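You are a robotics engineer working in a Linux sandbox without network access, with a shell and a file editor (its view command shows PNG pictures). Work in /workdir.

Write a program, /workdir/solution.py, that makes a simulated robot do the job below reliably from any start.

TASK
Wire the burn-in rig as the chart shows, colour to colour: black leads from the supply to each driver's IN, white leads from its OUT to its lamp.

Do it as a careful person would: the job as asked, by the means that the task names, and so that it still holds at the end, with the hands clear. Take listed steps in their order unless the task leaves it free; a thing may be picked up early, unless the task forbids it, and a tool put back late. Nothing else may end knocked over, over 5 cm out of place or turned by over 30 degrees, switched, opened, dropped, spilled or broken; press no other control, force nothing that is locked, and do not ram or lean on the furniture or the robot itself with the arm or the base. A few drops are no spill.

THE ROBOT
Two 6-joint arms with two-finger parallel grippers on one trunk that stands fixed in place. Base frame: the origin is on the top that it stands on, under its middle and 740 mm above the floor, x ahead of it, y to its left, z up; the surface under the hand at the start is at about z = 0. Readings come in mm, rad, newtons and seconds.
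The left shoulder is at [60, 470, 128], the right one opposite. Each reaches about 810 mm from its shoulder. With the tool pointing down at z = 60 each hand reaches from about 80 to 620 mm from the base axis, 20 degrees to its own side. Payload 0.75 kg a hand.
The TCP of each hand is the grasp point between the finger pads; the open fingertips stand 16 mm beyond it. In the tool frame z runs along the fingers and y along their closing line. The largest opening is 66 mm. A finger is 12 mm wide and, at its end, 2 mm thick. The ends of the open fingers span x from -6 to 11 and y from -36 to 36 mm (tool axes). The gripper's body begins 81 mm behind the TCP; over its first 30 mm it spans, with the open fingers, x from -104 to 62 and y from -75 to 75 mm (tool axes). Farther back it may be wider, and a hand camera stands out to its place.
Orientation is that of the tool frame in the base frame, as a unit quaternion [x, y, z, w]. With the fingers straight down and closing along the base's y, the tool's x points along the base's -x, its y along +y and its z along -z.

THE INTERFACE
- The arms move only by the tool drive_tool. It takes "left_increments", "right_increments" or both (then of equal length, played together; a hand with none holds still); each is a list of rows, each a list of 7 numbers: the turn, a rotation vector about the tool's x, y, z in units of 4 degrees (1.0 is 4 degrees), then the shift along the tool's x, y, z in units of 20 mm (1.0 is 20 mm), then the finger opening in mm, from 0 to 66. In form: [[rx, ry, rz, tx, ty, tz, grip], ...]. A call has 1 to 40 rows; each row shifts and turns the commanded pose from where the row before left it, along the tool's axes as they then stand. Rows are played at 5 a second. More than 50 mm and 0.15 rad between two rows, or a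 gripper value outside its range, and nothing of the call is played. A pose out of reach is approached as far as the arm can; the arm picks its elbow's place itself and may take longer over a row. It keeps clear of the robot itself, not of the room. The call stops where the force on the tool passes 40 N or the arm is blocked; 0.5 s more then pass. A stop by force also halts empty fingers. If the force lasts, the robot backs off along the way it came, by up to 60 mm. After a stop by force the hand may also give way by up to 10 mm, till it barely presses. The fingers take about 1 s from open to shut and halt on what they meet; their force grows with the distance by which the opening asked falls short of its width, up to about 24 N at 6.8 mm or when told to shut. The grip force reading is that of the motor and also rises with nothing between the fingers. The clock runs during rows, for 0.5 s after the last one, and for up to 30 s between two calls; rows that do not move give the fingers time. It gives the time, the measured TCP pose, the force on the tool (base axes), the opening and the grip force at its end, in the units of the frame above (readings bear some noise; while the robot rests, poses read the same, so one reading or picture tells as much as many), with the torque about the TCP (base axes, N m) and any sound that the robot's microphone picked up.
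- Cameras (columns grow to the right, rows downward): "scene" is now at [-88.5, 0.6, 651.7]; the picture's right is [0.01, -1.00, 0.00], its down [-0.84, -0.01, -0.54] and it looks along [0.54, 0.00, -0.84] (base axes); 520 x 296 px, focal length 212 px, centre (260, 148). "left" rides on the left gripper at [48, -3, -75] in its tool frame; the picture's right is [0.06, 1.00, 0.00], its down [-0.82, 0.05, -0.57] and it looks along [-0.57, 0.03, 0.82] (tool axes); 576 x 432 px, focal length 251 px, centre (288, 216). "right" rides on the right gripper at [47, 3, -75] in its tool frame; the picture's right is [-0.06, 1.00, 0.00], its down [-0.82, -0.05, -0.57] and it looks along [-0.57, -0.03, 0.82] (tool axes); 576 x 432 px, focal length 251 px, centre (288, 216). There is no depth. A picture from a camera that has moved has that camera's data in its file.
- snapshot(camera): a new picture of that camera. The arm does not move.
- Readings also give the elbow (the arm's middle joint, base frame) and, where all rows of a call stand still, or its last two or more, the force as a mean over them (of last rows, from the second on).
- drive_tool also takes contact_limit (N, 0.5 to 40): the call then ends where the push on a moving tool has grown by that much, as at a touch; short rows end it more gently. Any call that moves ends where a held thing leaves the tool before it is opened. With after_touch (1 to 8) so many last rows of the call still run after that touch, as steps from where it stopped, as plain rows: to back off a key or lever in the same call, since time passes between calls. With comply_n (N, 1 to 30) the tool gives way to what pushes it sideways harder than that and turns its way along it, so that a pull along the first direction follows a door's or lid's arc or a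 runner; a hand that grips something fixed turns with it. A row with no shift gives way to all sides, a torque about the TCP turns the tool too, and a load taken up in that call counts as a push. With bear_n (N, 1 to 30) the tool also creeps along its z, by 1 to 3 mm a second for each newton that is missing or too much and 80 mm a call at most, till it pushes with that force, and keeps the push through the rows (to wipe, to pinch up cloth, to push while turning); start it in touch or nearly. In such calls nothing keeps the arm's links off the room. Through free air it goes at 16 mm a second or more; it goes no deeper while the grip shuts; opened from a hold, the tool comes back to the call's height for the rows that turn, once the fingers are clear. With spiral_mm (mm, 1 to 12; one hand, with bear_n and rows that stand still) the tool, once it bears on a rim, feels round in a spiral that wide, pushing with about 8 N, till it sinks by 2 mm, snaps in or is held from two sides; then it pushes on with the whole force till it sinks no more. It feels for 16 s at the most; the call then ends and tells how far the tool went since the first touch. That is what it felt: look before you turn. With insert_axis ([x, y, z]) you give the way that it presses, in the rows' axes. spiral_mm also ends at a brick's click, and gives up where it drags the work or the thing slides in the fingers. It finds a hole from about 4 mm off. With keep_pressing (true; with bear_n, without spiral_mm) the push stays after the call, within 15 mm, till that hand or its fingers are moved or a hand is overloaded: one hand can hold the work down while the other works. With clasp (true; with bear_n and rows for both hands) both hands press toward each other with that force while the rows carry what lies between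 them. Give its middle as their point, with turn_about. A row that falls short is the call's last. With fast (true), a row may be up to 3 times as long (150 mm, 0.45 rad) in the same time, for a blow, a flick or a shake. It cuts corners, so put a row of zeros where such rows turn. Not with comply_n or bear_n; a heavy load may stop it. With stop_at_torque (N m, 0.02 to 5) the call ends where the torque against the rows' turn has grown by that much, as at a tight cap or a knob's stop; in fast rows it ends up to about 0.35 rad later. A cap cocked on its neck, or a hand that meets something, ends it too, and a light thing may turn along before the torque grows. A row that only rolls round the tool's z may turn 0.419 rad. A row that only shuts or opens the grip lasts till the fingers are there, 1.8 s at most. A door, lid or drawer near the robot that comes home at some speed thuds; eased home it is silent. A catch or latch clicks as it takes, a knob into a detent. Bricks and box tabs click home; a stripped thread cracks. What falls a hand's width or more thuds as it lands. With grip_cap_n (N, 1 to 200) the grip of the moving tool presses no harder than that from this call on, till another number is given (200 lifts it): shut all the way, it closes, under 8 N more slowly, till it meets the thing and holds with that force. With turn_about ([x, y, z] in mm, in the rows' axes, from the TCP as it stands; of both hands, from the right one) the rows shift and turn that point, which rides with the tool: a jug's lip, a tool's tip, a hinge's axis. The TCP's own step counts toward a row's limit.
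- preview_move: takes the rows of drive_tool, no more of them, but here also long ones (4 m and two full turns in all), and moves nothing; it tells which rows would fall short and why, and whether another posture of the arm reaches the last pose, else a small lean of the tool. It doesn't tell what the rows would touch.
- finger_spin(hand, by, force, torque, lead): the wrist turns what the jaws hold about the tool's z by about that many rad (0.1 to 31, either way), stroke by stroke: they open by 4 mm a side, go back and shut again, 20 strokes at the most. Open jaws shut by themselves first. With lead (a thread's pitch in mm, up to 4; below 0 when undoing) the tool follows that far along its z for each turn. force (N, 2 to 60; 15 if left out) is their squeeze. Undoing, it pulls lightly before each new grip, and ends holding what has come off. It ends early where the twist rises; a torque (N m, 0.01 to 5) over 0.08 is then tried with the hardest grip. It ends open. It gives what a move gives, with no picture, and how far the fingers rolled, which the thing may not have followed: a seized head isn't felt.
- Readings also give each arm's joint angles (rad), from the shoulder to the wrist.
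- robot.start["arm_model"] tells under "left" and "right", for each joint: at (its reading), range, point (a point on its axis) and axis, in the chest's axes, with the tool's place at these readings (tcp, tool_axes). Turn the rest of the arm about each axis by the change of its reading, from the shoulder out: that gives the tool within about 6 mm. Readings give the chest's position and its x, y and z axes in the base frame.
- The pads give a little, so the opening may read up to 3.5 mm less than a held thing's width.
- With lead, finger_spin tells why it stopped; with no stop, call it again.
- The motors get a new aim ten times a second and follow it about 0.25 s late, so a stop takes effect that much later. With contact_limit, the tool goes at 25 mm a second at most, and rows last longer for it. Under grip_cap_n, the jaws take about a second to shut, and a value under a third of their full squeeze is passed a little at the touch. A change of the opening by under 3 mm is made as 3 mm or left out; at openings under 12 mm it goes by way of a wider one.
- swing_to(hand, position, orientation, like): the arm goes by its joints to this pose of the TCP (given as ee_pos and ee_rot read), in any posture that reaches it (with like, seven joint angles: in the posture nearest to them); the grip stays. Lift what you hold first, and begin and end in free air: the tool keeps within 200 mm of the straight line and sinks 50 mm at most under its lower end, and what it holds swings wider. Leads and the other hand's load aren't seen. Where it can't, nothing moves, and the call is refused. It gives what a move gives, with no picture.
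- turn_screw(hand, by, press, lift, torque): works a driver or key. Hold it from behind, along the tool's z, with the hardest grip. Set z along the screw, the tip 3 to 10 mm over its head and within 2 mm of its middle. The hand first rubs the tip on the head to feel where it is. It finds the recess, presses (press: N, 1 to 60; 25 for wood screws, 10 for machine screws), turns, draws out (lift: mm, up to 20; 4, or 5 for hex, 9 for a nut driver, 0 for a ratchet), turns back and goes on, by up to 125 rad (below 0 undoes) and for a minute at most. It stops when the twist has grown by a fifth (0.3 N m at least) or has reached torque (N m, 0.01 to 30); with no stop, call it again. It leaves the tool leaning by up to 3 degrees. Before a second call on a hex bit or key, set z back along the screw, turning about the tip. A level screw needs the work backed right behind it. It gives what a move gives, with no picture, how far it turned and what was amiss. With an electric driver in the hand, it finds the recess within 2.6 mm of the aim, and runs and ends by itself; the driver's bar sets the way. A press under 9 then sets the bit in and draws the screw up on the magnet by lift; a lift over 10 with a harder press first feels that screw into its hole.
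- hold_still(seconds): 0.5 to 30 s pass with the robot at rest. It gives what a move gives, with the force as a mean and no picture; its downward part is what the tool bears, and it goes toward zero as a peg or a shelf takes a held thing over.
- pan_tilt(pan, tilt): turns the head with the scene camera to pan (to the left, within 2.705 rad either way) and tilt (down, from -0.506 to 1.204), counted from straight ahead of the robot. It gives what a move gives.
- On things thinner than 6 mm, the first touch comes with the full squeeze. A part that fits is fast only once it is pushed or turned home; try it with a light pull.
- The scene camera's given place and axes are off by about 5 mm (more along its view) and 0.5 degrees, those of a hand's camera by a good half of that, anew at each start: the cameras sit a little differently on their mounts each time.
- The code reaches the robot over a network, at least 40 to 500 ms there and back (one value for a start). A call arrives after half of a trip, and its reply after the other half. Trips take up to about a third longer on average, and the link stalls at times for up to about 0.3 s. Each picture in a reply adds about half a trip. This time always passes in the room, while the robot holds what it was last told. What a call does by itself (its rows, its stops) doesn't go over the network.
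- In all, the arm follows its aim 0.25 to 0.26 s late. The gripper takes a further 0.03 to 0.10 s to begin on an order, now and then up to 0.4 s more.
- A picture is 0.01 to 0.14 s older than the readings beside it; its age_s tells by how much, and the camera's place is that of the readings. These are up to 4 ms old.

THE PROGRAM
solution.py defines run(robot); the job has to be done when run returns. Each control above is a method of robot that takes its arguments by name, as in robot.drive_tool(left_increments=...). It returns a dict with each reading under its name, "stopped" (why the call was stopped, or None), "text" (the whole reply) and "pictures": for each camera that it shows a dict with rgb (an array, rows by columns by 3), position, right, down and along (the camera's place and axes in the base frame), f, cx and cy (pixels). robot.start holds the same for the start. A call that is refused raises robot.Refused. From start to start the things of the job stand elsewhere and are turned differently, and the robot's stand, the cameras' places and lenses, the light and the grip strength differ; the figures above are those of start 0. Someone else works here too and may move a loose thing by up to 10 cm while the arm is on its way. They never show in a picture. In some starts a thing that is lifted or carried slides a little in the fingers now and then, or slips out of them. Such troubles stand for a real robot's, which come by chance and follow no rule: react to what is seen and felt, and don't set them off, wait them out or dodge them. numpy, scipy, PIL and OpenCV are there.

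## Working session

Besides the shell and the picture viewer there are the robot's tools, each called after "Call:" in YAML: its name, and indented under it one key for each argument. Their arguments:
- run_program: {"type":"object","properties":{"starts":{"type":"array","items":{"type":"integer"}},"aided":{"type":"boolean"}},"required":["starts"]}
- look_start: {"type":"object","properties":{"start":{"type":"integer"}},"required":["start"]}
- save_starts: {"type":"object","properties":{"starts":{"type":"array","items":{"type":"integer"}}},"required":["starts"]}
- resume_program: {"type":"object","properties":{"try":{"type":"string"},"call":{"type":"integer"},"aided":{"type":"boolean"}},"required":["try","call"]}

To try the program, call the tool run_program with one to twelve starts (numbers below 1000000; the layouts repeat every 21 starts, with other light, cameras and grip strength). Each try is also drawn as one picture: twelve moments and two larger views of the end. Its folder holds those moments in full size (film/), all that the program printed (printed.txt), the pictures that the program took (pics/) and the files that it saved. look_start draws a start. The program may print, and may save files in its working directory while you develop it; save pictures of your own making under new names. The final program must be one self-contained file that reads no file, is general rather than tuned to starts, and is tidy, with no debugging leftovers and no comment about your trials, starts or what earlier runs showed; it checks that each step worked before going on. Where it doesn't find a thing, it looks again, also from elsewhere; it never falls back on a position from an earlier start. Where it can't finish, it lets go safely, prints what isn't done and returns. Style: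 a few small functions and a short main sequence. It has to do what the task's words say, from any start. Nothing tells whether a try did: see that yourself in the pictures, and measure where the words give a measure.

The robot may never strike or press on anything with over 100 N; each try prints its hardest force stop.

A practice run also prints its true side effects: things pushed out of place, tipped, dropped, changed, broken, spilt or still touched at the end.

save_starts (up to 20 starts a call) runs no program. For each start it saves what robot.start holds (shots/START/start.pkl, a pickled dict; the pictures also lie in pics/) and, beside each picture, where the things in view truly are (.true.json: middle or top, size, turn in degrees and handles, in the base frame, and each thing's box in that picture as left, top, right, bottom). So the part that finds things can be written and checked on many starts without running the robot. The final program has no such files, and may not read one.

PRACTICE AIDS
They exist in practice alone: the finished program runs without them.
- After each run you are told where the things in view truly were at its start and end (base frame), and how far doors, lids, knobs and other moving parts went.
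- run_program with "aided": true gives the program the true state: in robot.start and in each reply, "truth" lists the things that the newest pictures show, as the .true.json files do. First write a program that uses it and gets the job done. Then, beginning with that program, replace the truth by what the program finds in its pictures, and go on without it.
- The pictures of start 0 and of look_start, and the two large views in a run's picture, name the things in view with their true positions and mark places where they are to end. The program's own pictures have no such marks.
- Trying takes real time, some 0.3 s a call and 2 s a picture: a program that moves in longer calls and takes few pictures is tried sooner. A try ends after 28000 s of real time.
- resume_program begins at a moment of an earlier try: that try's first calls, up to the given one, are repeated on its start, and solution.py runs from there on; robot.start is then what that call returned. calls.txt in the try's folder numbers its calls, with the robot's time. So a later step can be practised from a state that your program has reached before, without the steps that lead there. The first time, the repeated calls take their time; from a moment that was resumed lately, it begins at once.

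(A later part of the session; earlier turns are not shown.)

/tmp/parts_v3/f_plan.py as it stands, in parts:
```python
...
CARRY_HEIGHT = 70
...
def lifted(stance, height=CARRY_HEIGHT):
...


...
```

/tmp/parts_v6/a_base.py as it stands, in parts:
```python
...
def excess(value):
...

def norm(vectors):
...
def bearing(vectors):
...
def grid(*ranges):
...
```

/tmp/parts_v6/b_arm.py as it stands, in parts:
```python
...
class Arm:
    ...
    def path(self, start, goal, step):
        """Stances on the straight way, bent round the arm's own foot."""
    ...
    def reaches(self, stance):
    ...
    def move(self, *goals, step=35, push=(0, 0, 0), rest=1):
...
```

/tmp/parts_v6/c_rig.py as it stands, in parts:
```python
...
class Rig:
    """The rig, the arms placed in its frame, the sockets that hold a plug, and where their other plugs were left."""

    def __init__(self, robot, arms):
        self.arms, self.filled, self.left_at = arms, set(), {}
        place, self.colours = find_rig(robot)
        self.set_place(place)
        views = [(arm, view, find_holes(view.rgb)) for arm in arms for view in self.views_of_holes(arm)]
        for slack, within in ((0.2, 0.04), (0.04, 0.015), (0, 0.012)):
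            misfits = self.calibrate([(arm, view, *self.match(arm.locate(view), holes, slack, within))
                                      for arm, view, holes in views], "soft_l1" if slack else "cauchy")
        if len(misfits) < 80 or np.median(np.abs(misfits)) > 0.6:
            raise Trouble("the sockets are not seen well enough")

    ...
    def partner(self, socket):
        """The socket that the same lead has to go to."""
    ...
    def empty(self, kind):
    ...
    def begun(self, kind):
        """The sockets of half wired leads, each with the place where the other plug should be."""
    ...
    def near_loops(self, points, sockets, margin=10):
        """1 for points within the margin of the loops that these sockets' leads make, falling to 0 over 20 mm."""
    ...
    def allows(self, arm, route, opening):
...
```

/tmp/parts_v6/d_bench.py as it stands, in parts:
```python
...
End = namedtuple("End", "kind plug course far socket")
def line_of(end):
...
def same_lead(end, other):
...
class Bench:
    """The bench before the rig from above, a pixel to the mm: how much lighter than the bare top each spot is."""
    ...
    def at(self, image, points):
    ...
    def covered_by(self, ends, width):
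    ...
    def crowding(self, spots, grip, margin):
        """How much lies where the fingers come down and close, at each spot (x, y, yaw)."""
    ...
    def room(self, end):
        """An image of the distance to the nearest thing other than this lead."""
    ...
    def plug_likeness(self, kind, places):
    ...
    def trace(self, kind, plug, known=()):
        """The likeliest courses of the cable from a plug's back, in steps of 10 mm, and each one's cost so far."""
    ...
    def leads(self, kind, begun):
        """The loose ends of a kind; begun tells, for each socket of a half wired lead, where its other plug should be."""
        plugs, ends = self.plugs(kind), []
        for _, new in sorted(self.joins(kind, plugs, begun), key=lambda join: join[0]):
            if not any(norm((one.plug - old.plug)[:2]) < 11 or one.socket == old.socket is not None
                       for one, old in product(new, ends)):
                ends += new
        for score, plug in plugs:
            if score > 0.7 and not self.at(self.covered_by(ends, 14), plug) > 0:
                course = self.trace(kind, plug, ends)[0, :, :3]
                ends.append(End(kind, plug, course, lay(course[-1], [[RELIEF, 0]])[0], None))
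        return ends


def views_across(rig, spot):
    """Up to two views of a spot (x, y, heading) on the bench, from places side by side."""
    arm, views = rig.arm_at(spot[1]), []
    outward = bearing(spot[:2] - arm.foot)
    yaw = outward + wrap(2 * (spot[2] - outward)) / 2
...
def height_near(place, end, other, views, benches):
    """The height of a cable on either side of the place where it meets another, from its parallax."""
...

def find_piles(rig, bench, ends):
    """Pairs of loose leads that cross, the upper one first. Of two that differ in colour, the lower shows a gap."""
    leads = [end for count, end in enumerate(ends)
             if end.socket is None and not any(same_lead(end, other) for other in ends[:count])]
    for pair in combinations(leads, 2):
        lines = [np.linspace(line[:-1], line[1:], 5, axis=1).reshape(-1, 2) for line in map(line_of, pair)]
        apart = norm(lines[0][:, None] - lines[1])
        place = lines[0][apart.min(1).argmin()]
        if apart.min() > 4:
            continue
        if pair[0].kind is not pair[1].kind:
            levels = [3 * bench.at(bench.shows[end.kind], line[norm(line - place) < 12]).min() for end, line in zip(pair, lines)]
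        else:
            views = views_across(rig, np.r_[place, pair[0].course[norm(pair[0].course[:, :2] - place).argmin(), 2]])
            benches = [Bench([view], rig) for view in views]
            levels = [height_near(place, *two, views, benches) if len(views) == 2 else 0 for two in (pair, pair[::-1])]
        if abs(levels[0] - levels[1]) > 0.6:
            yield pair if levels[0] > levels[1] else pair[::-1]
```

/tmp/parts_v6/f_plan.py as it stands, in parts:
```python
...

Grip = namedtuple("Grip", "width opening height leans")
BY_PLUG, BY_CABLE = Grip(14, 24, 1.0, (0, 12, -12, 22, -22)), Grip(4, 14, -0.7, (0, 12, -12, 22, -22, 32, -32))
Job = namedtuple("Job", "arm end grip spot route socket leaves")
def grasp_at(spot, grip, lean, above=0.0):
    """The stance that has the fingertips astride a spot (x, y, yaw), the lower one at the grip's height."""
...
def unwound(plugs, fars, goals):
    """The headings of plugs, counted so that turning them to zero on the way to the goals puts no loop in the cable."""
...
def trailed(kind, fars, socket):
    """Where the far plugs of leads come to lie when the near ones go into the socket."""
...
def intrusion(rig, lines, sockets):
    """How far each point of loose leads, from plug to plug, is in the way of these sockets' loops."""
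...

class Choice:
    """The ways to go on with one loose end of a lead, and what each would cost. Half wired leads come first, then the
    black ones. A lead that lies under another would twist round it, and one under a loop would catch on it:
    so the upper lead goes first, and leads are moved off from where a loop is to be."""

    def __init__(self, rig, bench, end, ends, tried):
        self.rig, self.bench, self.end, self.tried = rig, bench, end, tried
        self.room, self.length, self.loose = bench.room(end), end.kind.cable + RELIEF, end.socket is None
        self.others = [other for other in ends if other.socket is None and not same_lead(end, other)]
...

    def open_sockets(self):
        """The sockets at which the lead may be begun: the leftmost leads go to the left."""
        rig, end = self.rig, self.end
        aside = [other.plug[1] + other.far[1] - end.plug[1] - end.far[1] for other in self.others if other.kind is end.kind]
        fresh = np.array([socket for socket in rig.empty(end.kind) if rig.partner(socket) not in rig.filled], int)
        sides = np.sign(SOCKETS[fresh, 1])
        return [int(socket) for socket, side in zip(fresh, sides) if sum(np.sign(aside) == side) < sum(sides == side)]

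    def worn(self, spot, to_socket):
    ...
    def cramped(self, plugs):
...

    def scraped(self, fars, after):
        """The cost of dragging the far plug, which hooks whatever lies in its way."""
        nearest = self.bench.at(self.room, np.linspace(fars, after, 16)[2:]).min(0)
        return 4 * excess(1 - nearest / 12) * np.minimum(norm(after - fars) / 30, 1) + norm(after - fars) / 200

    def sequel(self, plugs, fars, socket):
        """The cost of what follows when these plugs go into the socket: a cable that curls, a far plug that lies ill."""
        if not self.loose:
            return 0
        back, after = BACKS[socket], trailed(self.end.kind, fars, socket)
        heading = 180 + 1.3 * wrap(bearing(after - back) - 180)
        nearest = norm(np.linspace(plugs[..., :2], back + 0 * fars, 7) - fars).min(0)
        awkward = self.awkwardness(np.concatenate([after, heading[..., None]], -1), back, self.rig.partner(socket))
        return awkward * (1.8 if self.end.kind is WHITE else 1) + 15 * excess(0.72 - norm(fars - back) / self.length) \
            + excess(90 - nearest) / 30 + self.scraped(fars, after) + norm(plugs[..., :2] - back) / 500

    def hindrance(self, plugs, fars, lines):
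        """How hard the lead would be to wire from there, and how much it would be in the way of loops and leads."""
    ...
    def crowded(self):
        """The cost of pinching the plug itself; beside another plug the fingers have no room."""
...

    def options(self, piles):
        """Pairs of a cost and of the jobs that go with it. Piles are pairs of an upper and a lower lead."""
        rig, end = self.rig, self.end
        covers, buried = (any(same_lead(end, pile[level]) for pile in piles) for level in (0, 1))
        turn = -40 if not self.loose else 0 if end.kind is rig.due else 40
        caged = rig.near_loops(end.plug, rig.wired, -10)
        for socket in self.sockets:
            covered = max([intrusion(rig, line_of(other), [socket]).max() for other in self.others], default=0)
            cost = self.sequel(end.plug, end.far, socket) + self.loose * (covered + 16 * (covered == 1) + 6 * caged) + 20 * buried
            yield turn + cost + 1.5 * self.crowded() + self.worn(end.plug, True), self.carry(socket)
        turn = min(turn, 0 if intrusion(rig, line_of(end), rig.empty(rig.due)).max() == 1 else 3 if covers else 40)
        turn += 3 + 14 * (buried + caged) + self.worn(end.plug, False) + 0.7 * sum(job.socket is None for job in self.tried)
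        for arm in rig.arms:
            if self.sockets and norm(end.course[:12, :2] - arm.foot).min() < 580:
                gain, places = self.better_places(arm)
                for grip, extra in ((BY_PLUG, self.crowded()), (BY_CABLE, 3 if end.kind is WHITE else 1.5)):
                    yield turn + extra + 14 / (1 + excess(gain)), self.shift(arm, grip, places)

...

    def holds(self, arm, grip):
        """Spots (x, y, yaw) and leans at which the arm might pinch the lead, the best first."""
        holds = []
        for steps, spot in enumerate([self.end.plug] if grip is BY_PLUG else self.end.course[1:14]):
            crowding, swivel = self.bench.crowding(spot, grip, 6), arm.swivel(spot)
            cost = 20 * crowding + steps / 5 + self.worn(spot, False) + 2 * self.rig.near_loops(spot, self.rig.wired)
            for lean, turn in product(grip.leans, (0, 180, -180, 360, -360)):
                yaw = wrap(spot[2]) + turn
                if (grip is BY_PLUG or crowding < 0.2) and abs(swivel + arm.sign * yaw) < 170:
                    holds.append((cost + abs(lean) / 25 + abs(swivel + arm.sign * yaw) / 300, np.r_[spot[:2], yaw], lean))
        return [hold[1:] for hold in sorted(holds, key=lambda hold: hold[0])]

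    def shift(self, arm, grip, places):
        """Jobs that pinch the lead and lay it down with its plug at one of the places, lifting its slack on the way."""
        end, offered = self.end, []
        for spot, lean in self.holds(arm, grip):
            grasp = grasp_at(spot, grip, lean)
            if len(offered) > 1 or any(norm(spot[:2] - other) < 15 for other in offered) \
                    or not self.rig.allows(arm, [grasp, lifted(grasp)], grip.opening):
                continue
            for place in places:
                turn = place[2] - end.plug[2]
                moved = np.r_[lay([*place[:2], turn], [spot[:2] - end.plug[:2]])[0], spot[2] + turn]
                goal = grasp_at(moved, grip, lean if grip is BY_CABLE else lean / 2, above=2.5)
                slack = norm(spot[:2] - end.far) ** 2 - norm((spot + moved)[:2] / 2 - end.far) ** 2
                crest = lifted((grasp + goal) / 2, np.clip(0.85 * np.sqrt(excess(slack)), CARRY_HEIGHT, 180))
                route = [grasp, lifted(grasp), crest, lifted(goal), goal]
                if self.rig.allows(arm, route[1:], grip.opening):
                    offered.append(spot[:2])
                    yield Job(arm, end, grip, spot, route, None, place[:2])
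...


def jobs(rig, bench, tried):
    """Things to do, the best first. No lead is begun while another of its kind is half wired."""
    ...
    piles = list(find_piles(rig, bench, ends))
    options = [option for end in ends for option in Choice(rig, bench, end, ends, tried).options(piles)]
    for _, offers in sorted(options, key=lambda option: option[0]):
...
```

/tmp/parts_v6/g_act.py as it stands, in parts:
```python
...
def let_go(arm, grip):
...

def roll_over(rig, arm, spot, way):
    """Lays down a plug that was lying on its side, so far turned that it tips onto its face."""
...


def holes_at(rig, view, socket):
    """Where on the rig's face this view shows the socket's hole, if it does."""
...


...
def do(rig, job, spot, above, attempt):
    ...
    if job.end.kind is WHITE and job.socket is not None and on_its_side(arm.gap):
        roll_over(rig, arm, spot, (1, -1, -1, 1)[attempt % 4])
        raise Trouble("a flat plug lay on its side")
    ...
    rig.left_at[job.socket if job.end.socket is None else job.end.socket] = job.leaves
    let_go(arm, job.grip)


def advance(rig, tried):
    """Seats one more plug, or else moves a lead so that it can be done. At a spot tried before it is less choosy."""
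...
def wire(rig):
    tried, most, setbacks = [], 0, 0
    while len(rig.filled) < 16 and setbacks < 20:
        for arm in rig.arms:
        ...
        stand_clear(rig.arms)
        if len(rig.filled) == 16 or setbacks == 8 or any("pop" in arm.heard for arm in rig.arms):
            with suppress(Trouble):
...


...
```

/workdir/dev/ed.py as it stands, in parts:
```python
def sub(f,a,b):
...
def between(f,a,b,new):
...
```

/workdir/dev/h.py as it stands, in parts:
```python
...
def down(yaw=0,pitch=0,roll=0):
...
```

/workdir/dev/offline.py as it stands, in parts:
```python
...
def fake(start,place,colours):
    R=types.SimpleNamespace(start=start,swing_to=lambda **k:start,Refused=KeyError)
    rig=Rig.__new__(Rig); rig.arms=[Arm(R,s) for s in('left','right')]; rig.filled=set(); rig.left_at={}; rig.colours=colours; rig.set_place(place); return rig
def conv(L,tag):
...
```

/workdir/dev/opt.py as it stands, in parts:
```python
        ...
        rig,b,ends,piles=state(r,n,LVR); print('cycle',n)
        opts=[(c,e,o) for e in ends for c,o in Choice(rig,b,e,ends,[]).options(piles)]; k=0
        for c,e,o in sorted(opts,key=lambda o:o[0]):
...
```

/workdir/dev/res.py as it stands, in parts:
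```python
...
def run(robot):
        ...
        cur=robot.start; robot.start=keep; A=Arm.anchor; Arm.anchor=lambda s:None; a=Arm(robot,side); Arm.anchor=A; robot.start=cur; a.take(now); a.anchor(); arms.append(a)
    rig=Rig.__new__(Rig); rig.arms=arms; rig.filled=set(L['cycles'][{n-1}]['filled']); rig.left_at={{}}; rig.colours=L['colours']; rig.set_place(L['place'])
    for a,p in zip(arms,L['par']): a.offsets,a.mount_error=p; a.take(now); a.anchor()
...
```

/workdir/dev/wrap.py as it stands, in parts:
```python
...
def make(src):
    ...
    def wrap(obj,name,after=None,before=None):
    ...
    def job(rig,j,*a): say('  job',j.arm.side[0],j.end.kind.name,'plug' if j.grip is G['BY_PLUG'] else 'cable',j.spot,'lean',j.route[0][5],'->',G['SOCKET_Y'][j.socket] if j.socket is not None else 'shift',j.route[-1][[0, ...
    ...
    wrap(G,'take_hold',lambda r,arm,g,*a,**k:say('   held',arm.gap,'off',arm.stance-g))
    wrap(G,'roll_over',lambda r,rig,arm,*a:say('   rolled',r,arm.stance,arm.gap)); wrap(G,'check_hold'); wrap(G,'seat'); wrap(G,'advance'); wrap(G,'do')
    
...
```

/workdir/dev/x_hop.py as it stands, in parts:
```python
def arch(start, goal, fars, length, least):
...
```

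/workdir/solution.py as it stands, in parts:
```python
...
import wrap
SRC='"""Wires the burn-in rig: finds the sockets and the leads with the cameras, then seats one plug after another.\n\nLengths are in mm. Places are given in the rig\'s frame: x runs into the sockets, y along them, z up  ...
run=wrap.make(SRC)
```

View /workdir/dev/m0.png

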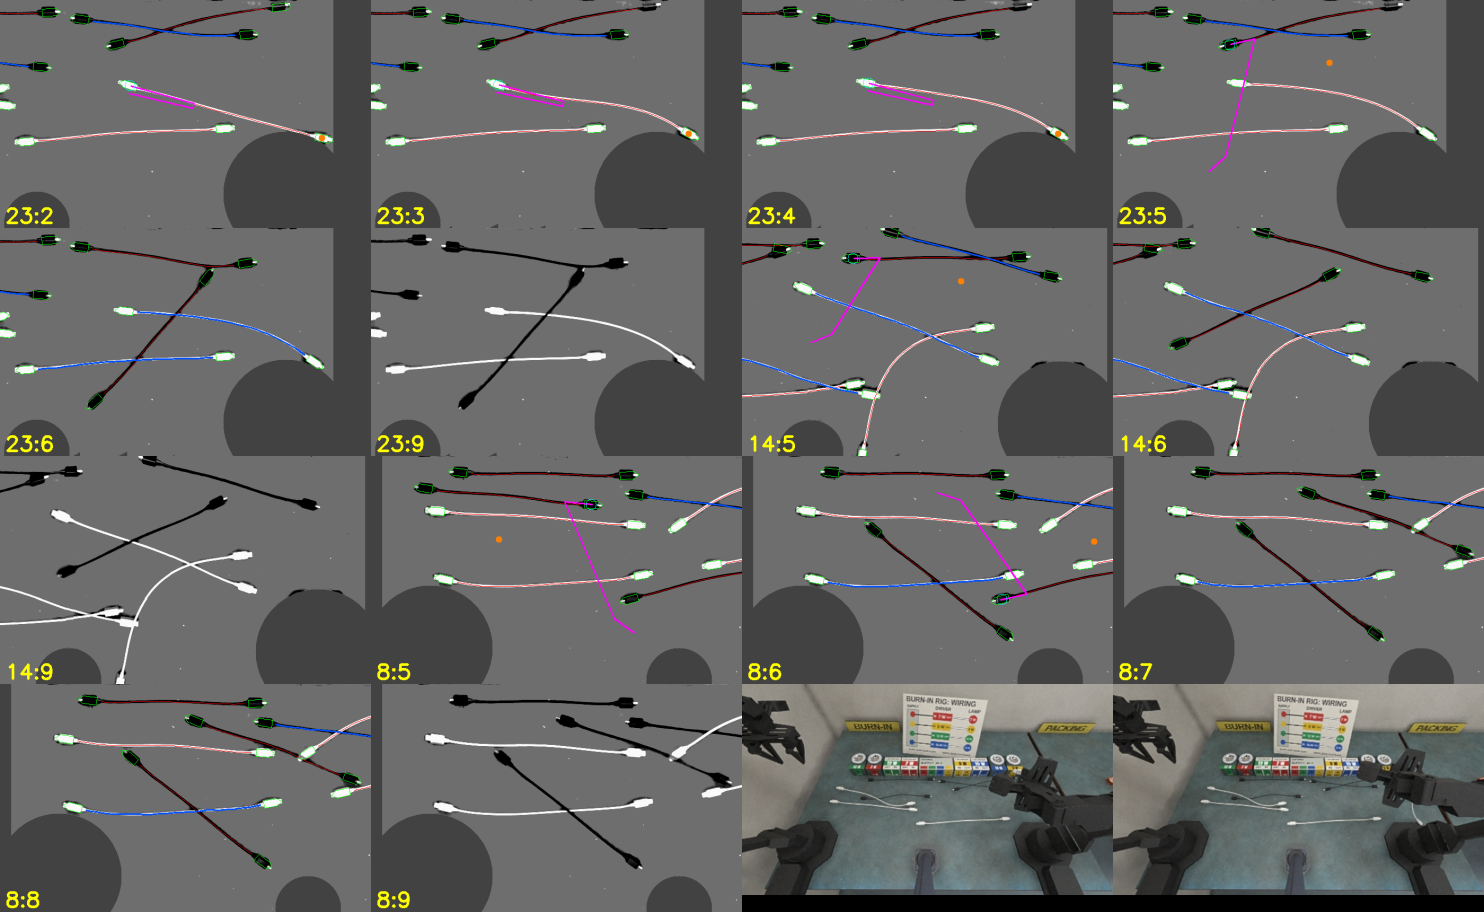

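```bash
cd /workdir && cat > /tmp/e1.py <<'E'
import sys; sys.path.insert(0,'/workdir/dev')
from ed import *
between('f_plan.py','class Choice:','    def open_sockets', '''def arch(start, goal, fars, length, least, most=180):
    """Stances on the way that lift a lead's slack; fars are the places of its far plug before and after."""
    span = np.sqrt(excess(length ** 2 - least ** 2))
    first, last = (np.r_[far + (stance[:2] - far) * min(1, span / norm(stance[:2] - far)), least, stance[3:]]
                   for stance, far in zip((start, goal), fars))
    middle = (first + last) / 2
    slack = norm(start[:2] - fars[0]) ** 2 - norm(middle[:2] - np.mean(fars, 0)) ** 2
    return [first, lifted(middle, max(least, min(0.85 * np.sqrt(excess(slack)), most))), last]


class Choice:
    """The ways to go on with one loose end of a lead, and what each would cost. Half wired leads come first, then the
    black ones. A lead that lies under another would twist round it, and one under a loop would catch on it:
    so the upper lead goes first, and leads are moved off from where a loop is to be."""

    def __init__(self, rig, bench, end, ends, piles, tried):
        self.rig, self.bench, self.end, self.tried = rig, bench, end, tried
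        self.room, self.length, self.loose = bench.room(end), end.kind.cable + RELIEF, end.socket is None
        self.others = [other for other in ends if other.socket is None and not same_lead(end, other)]
        self.sockets = self.open_sockets() if self.loose else [rig.partner(end.socket)]
        self.due = end.kind is rig.due
        self.waiting = [other for other in self.others if other.kind is not rig.due and self.intrudes(other)]
        spared = self.waiting if self.due else [other for other in self.others if other.kind is rig.due]
        self.forbidden = bench.covered_by(spared, 24)
        self.buried = any(same_lead(end, lower) for _, lower in piles)
        self.covers = any(same_lead(end, upper) and (lower.kind is rig.due or self.intrudes(lower)) for upper, lower in piles)
        self.low = self.buried or self.loose and rig.near_loops(line_of(end), rig.wired, -20).max() > 0

    def intrudes(self, end):
        return intrusion(self.rig, line_of(end), self.rig.empty(self.rig.due)).max() == 1

    def sprawl(self, lines):
        """How far a lead that is due reaches out to a side where a waiting one has to be put."""
        sides = [np.sign(other.plug[1] + other.far[1]) for other in self.waiting if self.due]
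        return np.max([excess(side * lines[..., 1] - 220).mean(-1) / 40 for side in [0, *sides]], 0)

''')
between('f_plan.py','    def scraped(','    def sequel','''    def snags(self, fars, after):
        """Up to 1 as other things lie where the far plug would be dragged along."""
        nearest = self.bench.at(self.room, np.linspace(fars, after, 16)[2:]).min(0)
        return excess(1 - nearest / 12) * np.minimum(norm(after - fars) / 30, 1)

    def scraped(self, fars, after):
        return (5 if self.low else 2) * self.snags(fars, after) + norm(after - fars) / 200

''')
sub('f_plan.py',''' + 15 * excess(0.72 - norm(fars - back) / self.length) \\
            + excess(90 - nearest) / 30 + self.scraped''',''' + 20 * excess(0.72 - nearest / self.length) \\
            + self.scraped''')
sub('f_plan.py','''wiring * (1 if self.end.kind is rig.due else 0.4) + 5 * near.max(-1) + 8 * near.mean(-1) \\
            + crossings + 4 * self.bench.at(self.forbidden, lines).max(-1)''','''wiring * (1 if self.due else 0.4) + 5 * near.max(-1) + 8 * near.mean(-1) \\
            + crossings + 6 * self.bench.at(self.forbidden, lines).max(-1) + 4 * self.sprawl(lines)''')
between('f_plan.py','    def options(','    def holds(','''    def covered(self, socket):
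        """The cost of making this socket's loop while other leads lie there."""
        most = max([intrusion(self.rig, line_of(other), [socket]).max() for other in self.others], default=0)
        return most + 16 * (most == 1)

    def options(self):
        """Pairs of a cost and of the jobs that go with it."""
        rig, end = self.rig, self.end
        turn = -40 if not self.loose else 0 if self.due else 40
        risk = self.loose * (20 * self.buried + 30 * rig.near_loops(end.plug, rig.wired, -10))
        waits = [turn + self.loose * self.covered(socket) for socket in self.sockets]
        for socket, wait in zip(self.sockets, waits):
            cost = self.sequel(end.plug, end.far, socket) + 1.5 * self.crowded() + self.worn(end.plug, True)
            yield wait + risk + cost, self.carry(socket)
        in_the_way = self.covers or self.intrudes(end) or self.sprawl(line_of(end)) > 0.1
        cost = min(waits + [0] * int(in_the_way), default=0) + risk + 3 + self.worn(end.plug, False) \\
            + 0.5 * sum(job.socket is None for job in self.tried)
        for arm in rig.arms:
            if self.sockets and norm(end.course[:12, :2] - arm.foot).min() < 580:
                plugs, fars, gains = self.other_places(arm)
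                for grip, extra in ((BY_PLUG, self.crowded()), (BY_CABLE, 3 if end.kind is WHITE else 1.5)):
                    near = np.flatnonzero(norm(plugs[:, :2] - end.plug[:2]) < grip.range)
                    best = near[np.argsort(-gains[near])[:60]]
                    gain = gains[best[0]]
                    best = best[gains[best] > min(gain / 2, gain - 1)]
                    yield cost + extra + 14 / (1 + excess(gain)), self.shift(arm, grip, plugs[best], fars[best])

    def way(self, grasp, goal, after):
        """A route for the lead. Held high, it tips its far plug up, which then rides over what lies in its way."""
        end = self.end
        length = self.length + RELIEF * self.loose - norm(grasp[:2] - end.plug[:2])
        least = 0.54 * length if self.snags(end.far, after) > 0.2 and not self.low else CARRY_HEIGHT
        over = arch(grasp, goal, [end.far, after], length, max(least, CARRY_HEIGHT), 0 if self.low else 180)
        return [grasp, lifted(grasp), *over, lifted(goal), goal]

    def carry(self, socket):
        """A job that takes the plug straight to the socket, if there is a way."""
        end, y, after = self.end, SOCKET_Y[socket], trailed(self.end.kind, self.end.far, socket)
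        spot = np.r_[end.plug[:2], unwound(end.plug, end.far, BACKS[socket])]
        arms = sorted(self.rig.arms, key=lambda arm: -arm.sign * y)
        for lean, arm, roll in product((0, 6, -6, 11, -11), arms, (0, 15, 25) if end.kind is BLACK else [0]):
            grasp, front = grasp_at(spot, BY_PLUG, lean), np.array([-75, y, CARRY_HEIGHT, 0, 0, -arm.sign * roll])
            slackened = lifted(grasp) + (front - lifted(grasp)) * [0.3, 0.3, 0, 0, 0, 1]
            for route in [self.way(grasp, front, after)] * self.loose + [[grasp, lifted(grasp), slackened, front]]:
                if arm.reaches(np.r_[-5, y, 47, front[3:]]) and self.rig.allows(arm, route, BY_PLUG.opening):
                    yield Job(arm, end, BY_PLUG, spot, route, socket, after)
                    return

    def other_places(self, arm):
        """Places for the plug, where the far plug would then lie, and how much less of a hindrance the lead would be."""
        end, loose = self.end, self.loose
        moves = grid(range(-340, 341, 20), range(-340, 341, 20), (-30, 0, 30))
        moves = moves[(norm(moves[:, :2]) > 35) & (norm(moves[:, :2]) < BY_PLUG.range)]
        chord, before = end.plug[:2] + moves[:, :2] - end.far, wrap(bearing(end.plug[:2] - end.far), end.plug[2])
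        plugs = np.column_stack([end.far + chord, wrap(bearing(chord), before) + moves[:, 2]])
        span, reach = norm(chord) / (self.length + RELIEF * loose), norm(plugs[:, :2] - arm.foot)
        fars = end.far + chord * (excess(1 - 0.98 / span) * loose)[:, None]
        slack = 15 * excess(0.96 - span) if loose else 5 * excess(0.88 - span) + 200 * excess(span - 0.93)
        costs = self.hindrance(plugs, fars, np.linspace(plugs[:, :2], fars, 32, axis=1)) + self.cramped(plugs) + slack \\
            + self.scraped(end.far, fars) + norm(moves[:, :2]) / 250 + abs(moves[:, 2]) / 100 \\
            + abs(plugs[:, 2] - end.plug[2]) / 120 + excess(reach - 555) + excess(190 - reach)
        return plugs, fars, self.hindrance(end.plug, end.far, line_of(end)) + 0.5 - costs

''')
between('f_plan.py','    def shift(','def jobs(','''    def shift(self, arm, grip, places, fars):
        """Jobs that pinch the lead and lay it down with its plug at one of the places."""
        end, offered = self.end, []
        for spot, lean in self.holds(arm, grip):
            grasp = grasp_at(spot, grip, lean)
            if len(offered) > 1 or any(norm(spot[:2] - other) < 15 for other in offered) \\
                    or not self.rig.allows(arm, [grasp, lifted(grasp)], grip.opening):
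                continue
            for place, far in zip(places, fars):
                turn = place[2] - end.plug[2]
                moved = np.r_[lay([*place[:2], turn], [spot[:2] - end.plug[:2]])[0], spot[2] + turn]
                route = self.way(grasp, grasp_at(moved, grip, lean if grip is BY_CABLE else lean / 2, above=2.5), far)
                if self.rig.allows(arm, route[1:], grip.opening):
                    offered.append(spot[:2])
                    yield Job(arm, end, grip, spot, route, None, place[:2])
                    break


''')
sub('f_plan.py','Choice(rig, bench, end, ends, tried).options(piles)','Choice(rig, bench, end, ends, piles, tried).options()')
between('f_plan.py','Grip = namedtuple','Job =','''Grip = namedtuple("Grip", "width opening height range leans")
BY_PLUG = Grip(14, 24, 1.0, 345, (0, 12, -12, 22, -22))
BY_CABLE = Grip(4, 14, -0.7, 170, (0, 12, -12, 22, -22, 32, -32))
''')
# history of laid leads
sub('c_rig.py','''"""The rig, the arms placed in its frame, the sockets that hold a plug, and where their other plugs were left."""''','''"""The rig, the arms placed in its frame, the sockets that hold a plug, where their other plugs were left,
    and where the plugs of loose leads were laid down."""''')
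sub('c_rig.py','self.arms, self.filled, self.left_at = arms, set(), {}','self.arms, self.filled, self.left_at, self.laid = arms, set(), {}, []')
between('d_bench.py','def find_piles(',None,'''def find_piles(rig, bench, ends):
    """Pairs of loose leads that cross, the upper one first. Of two that differ in colour, the lower shows a gap.
    In doubt the one laid down last is taken to be on top."""
    leads = [end for count, end in enumerate(ends)
             if end.socket is None and not any(same_lead(end, other) for other in ends[:count])]
    for pair in combinations(leads, 2):
        lines = [np.linspace(line[:-1], line[1:], 5, axis=1).reshape(-1, 2) for line in map(line_of, pair)]
        apart = norm(lines[0][:, None] - lines[1])
        place = lines[0][apart.min(1).argmin()]
        if apart.min() > 4:
            continue
        if pair[0].kind is not pair[1].kind:
            levels = [3 * bench.at(bench.shows[end.kind], line[norm(line - place) < 12]).min() for end, line in zip(pair, lines)]
        else:
            views = views_across(rig, np.r_[place, pair[0].course[norm(pair[0].course[:, :2] - place).argmin(), 2]])
            benches = [Bench([view], rig) for view in views]
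            levels = [height_near(place, *two, views, benches) if len(views) == 2 else 0 for two in (pair, pair[::-1])]
        moved = [max([-1] + [count for count, spot in enumerate(rig.laid) if norm(line[[0, -1]] - spot).min() < 25])
                 for line in lines]
        above = np.nan_to_num(levels[0] - levels[1]) + np.sign(moved[0] - moved[1])
        if abs(above) > 0.6:
            yield pair if above > 0 else pair[::-1]
''')
sub('d_bench.py','''                ends.append(End(kind, plug, course, lay(course[-1], [[RELIEF, 0]])[0], None))
''','''                ends.append(End(kind, plug, course, lay(course[-1], [[RELIEF, 0]])[0], None))
        for socket in set(begun) - {end.socket for end in ends}:
            paths = self.trace(kind, np.array([-13, SOCKET_Y[socket], 0]), ends)
            costs = paths[:, -1, 3] + norm(paths[:, -1, :2] - begun[socket]) / 30 + excess(paths[:, -1, 0] + 60) / 10
            course = paths[costs.argmin(), ::-1, :3] + [0, 0, 180]
            plug = np.r_[lay(course[0], [[-RELIEF, 0]])[0], course[0, 2] - 180]
            ends.insert(0, End(kind, plug, course[:-10], BACKS[socket], socket))
''')
between('g_act.py','def roll_over(','def holes_at(','''def roll_over(rig, job, spot, way):
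    """Rolls a plug off its side, with the lead held so high that the far plug follows, and lets it tip onto its face."""
    arm, far, start = job.arm, job.end.far, job.arm.stance
    heights = (260, 200, 70) if job.end.socket is None else [70]
    for height, lean, turn in product(heights, (62 * way, -62 * way), (0, 25, -25)):
        goal = grasp_at(spot + [0, 0, turn], BY_PLUG, lean, above=22)
        route = [lifted(start, 40), *arch(start, goal, [far, far], job.end.kind.cable + 2 * RELIEF, height), goal]
        if rig.allows(arm, route, BY_PLUG.opening):
            arm.move(*route, step=20)
            break
    let_go(arm, BY_PLUG)


''')
sub('g_act.py','roll_over(rig, arm, spot, (1, -1, -1, 1)[attempt % 4])','roll_over(rig, job, spot, (1, -1, -1, 1)[attempt % 4])')
sub('g_act.py','''    let_go(arm, job.grip)


def advance''','''    rig.laid.append(job.leaves)
    let_go(arm, job.grip)


def advance''')
sub('g_act.py','setbacks < 20','setbacks < 30')
sub('g_act.py','setbacks == 8 or','setbacks % 12 == 11 or')
E
python3 /tmp/e1.py && sed -i 's/rig.left_at={}; rig.colours/rig.left_at={}; rig.laid=[]; rig.colours/' dev/offline.py && sed -i 's/rig.left_at={{}};/rig.left_at={{}}; rig.laid=[];/' dev/res.py && sed -i 's/Choice(rig,b,e,ends,\[\]).options(piles)/Choice(rig,b,e,ends,piles,[]).options()/' dev/opt.py && sed -i "s/lambda r,rig,arm,\*a:say('   rolled',r,arm.stance,arm.gap)/lambda r,rig,j,*a:say('   rolled',r,j.arm.stance,j.arm.gap)/" dev/wrap.py && python3 dev/opt.py 033_start23 2 3 6 -n 3; python3 dev/opt.py 033_start26 19 20 -n 3; cp dev/m0.png dev/m1.png;  python3 dev/opt.py 033_start40 1 11 18 24 -n 3
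```

```text
cycle 2
    4.3 [-169.  123.  282.] l white plug shift [-389.  283.]
    4.6 [-85. 478.  77.] l white plug shift [-145.  558.]
    4.7 [ -85. -100.  103.] r black plug shift [-385. -200.]
cycle 3
    2.9 [-37. -33.  81.] r black plug -63 [-118. -334.]
    4.3 [-169.  123.  282.] l white plug shift [-369.  203.]
    4.4 [-84. 478.  77.] l white plug shift [-144.  538.]
cycle 6
    4.3 [-169.  124.  282.] l white plug shift [-409.  264.]
    4.4 [-84. 478.  77.] l white plug shift [-144.  538.]
    7.3 [-169.  124.  282.] l white cable shift [-289.  184.]
cycle 19
    4.5 [-226.  -97.  270.] l white plug shift [-286. -117.]
    4.5 [-226.  -97.  270.] r white plug shift [-286. -117.]
    5.0 [-245.  271.   91.] l white plug shift [-405.  171.]
cycle 20
  -32.6 [-282.  334.  116.] l white cable shift [-302.  214.]
cycle 1
    3.5 [-91.  96. 267.] l black plug shift [-251.  -44.]
    3.6 [-47.  17. 273.] l black plug shift [-307.  -43.]
    4.0 [-136.   30.   89.] l black plug shift [-236.   10.]
cycle 11
    4.2 [-213.   34.  248.] l black plug shift [-273.  -66.]
    4.5 [-95. 327.  62.] l black plug shift [-95. 247.]
    4.5 [-327.  173.  206.] l black plug shift [-227.  -47.]
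cycle 18
    6.5 [-266.  -18.  269.] l black plug shift [-206.  -58.]
    6.5 [-266.  -18.  269.] r black plug shift [-206.  -58.]
    7.7 [-193.  280.   72.] l black plug shift [-173.  240.]
cycle 24
    8.9 [-265.    0.  214.] l black plug shift [-225.  -40.]
    8.9 [-265.    0.  214.] r black plug shift [-225.  -40.]
    9.3 [-11. 122. 296.] l white cable shift [-131.  202.]
```

```bash
cd /workdir && cat > /tmp/e2.py <<'E'
import sys; sys.path.insert(0,'/workdir/dev')
from ed import *
between('f_plan.py','    def crowded(self):','    def covered(','''    def crowded(self):
        """The cost of pinching the plug itself: it has to be in sight, and beside another the fingers have no room."""
        end, beside = self.end, lay(self.end.plug, [[-2, -13], [-2, 13]])
        wedged = any(norm(beside - place).min() < 15 for other in self.others for place in (other.plug[:2], other.far))
        hidden = self.bench.plug_likeness(end.kind, end.plug) < 0.3
        return 4 * self.bench.crowding(end.plug, BY_PLUG, 6) + 20 * wedged + 100 * hidden

''')
E
python3 /tmp/e2.py; python3 dev/opt.py 033_start26 19 20 -n 1; cp dev/m0.png dev/m1.png; python3 dev/abs.py 19 16 14 2 | cut -c1-200
```

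```text
cycle 19
    4.5 [-226.  -97.  270.] l white plug shift [-286. -117.]
cycle 20
  -32.6 [-282.  334.  116.] l white cable shift [-302.  214.]
19 26  p p p' p p p' BB BB p' s' BB BB WW WsW WW p WW cpu 36
16 25  p p' p' p BB BB p p BsB BB WW WW p WW s WW cpu 70
14 31  p p s p BB BB p p p' p' p' B#B p' p' p' BB WW WW p WW p WsW cpu 108
2 22  p BB BB p BsB BB WW WW WsW p WsW cpu 131
```

View /workdir/dev/m1.png

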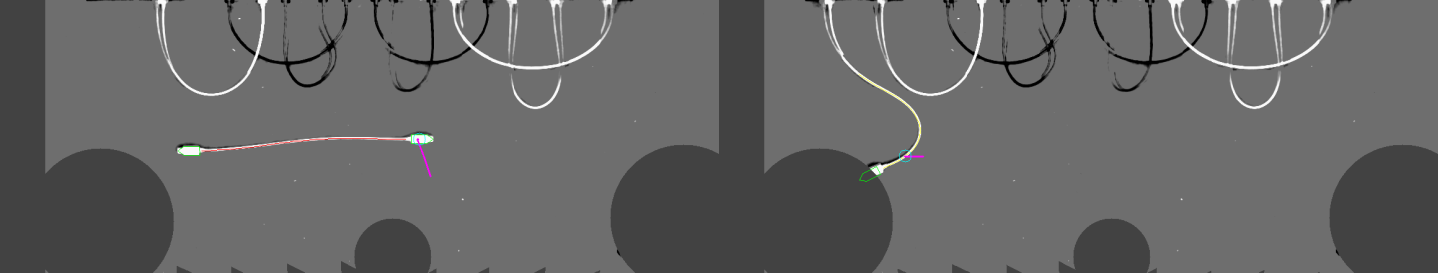

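View /tmp/abs14.png

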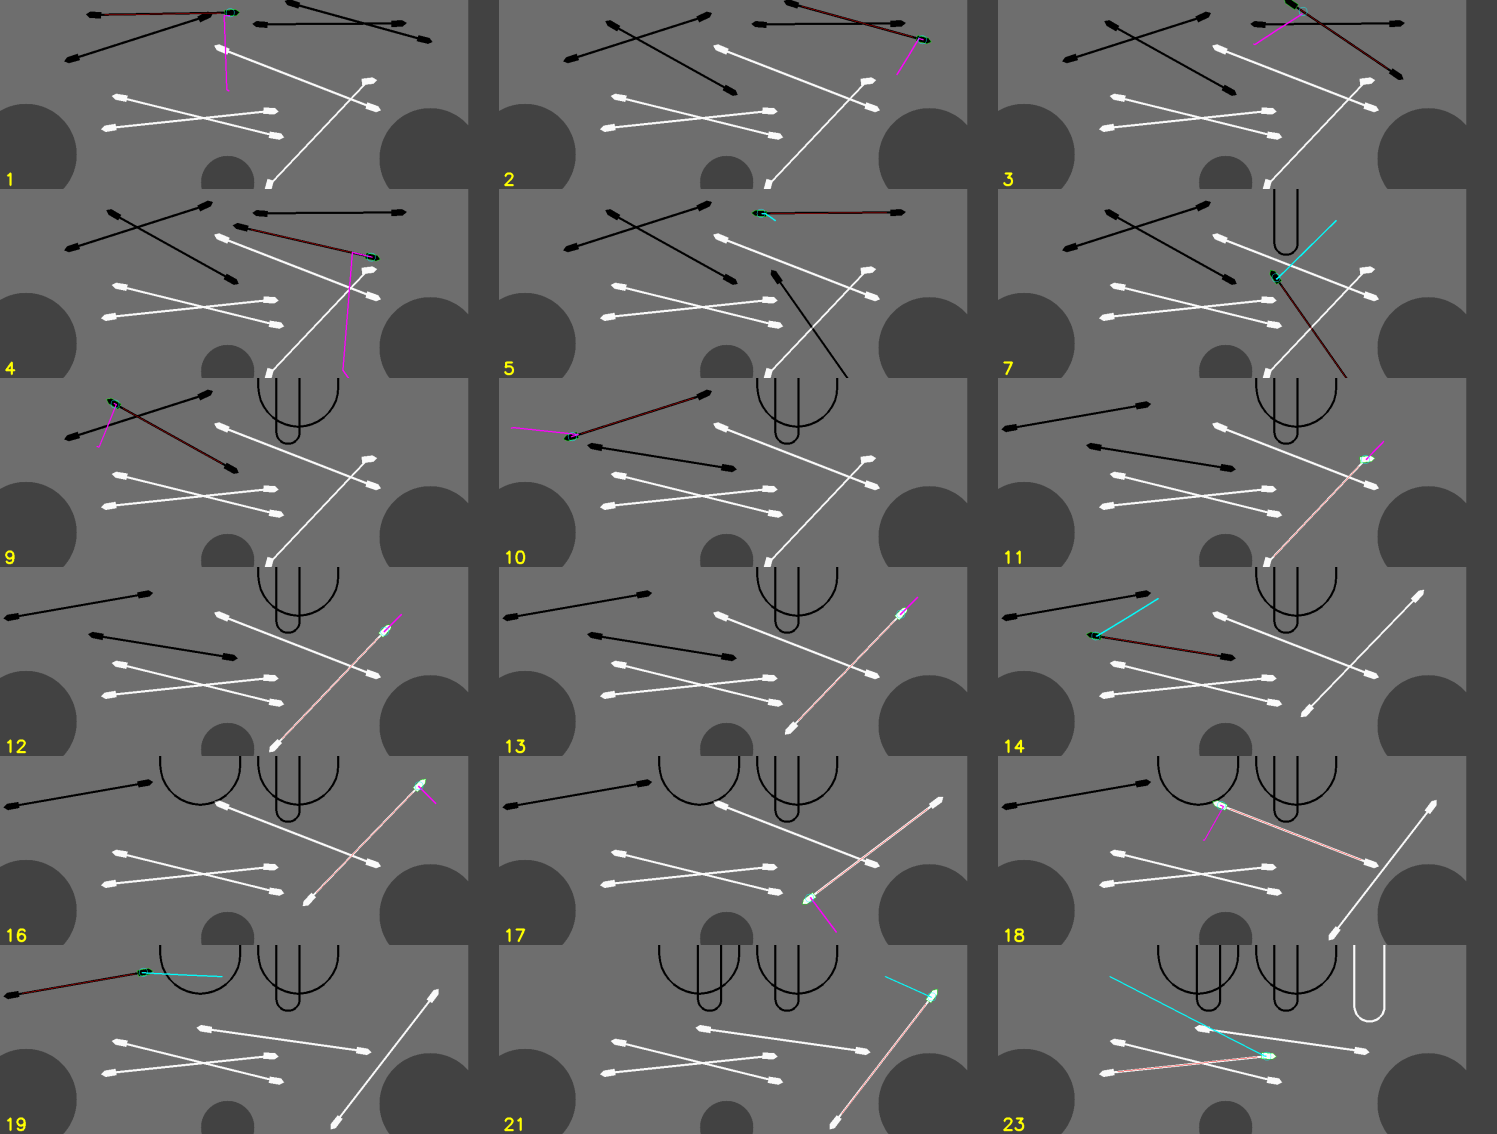

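```bash
cd /workdir && cat > /tmp/e3.py <<'E'
import sys; sys.path.insert(0,'/workdir/dev')
from ed import *
sub('f_plan.py','''        spared = self.waiting if self.due else [other for other in self.others if other.kind is rig.due]
''','''        spared = self.waiting + [other for other in self.others if other.kind is rig.due and not self.due]
''')
sub('f_plan.py','''+ excess(reach - 555) + excess(190 - reach)
''','''+ excess(reach - 555) + excess(190 - reach) \\
            + excess(self.rig.mast[0] + 15 - plugs[:, 0])
''')
E
python3 /tmp/e3.py; (python3 dev/abs.py 14 0 5 11 | cut -c1-200 &  python3 dev/abs.py 101 102 103 104 | cut -c1-200; wait); python3 dev/mk.py
```

```text
101 24  p BssB BB p BsB BB WsW WW WsW WsW cpu 35
102 22  BsB BB p p' BB BB WsW WW WW p WsW cpu 62
103 20  BB BB p BB BB WW WW p WsW p WW cpu 87
104 22  p' p BB BB p s BB BB WsW WW WW WpW cpu 121
14 26  p p' p p' s BB BB p BB BB WW WW p WsW p WsW cpu 40
0 22  p p BB BB p' p BB BB WW WW p WW WsW cpu 71
5 22  p p p BB BB BB BB WsW WW WsW p WW cpu 105
11 25  p p BB BB p p' s' BB BB WsW WW p WsW p WW cpu 138
1228 lines
```

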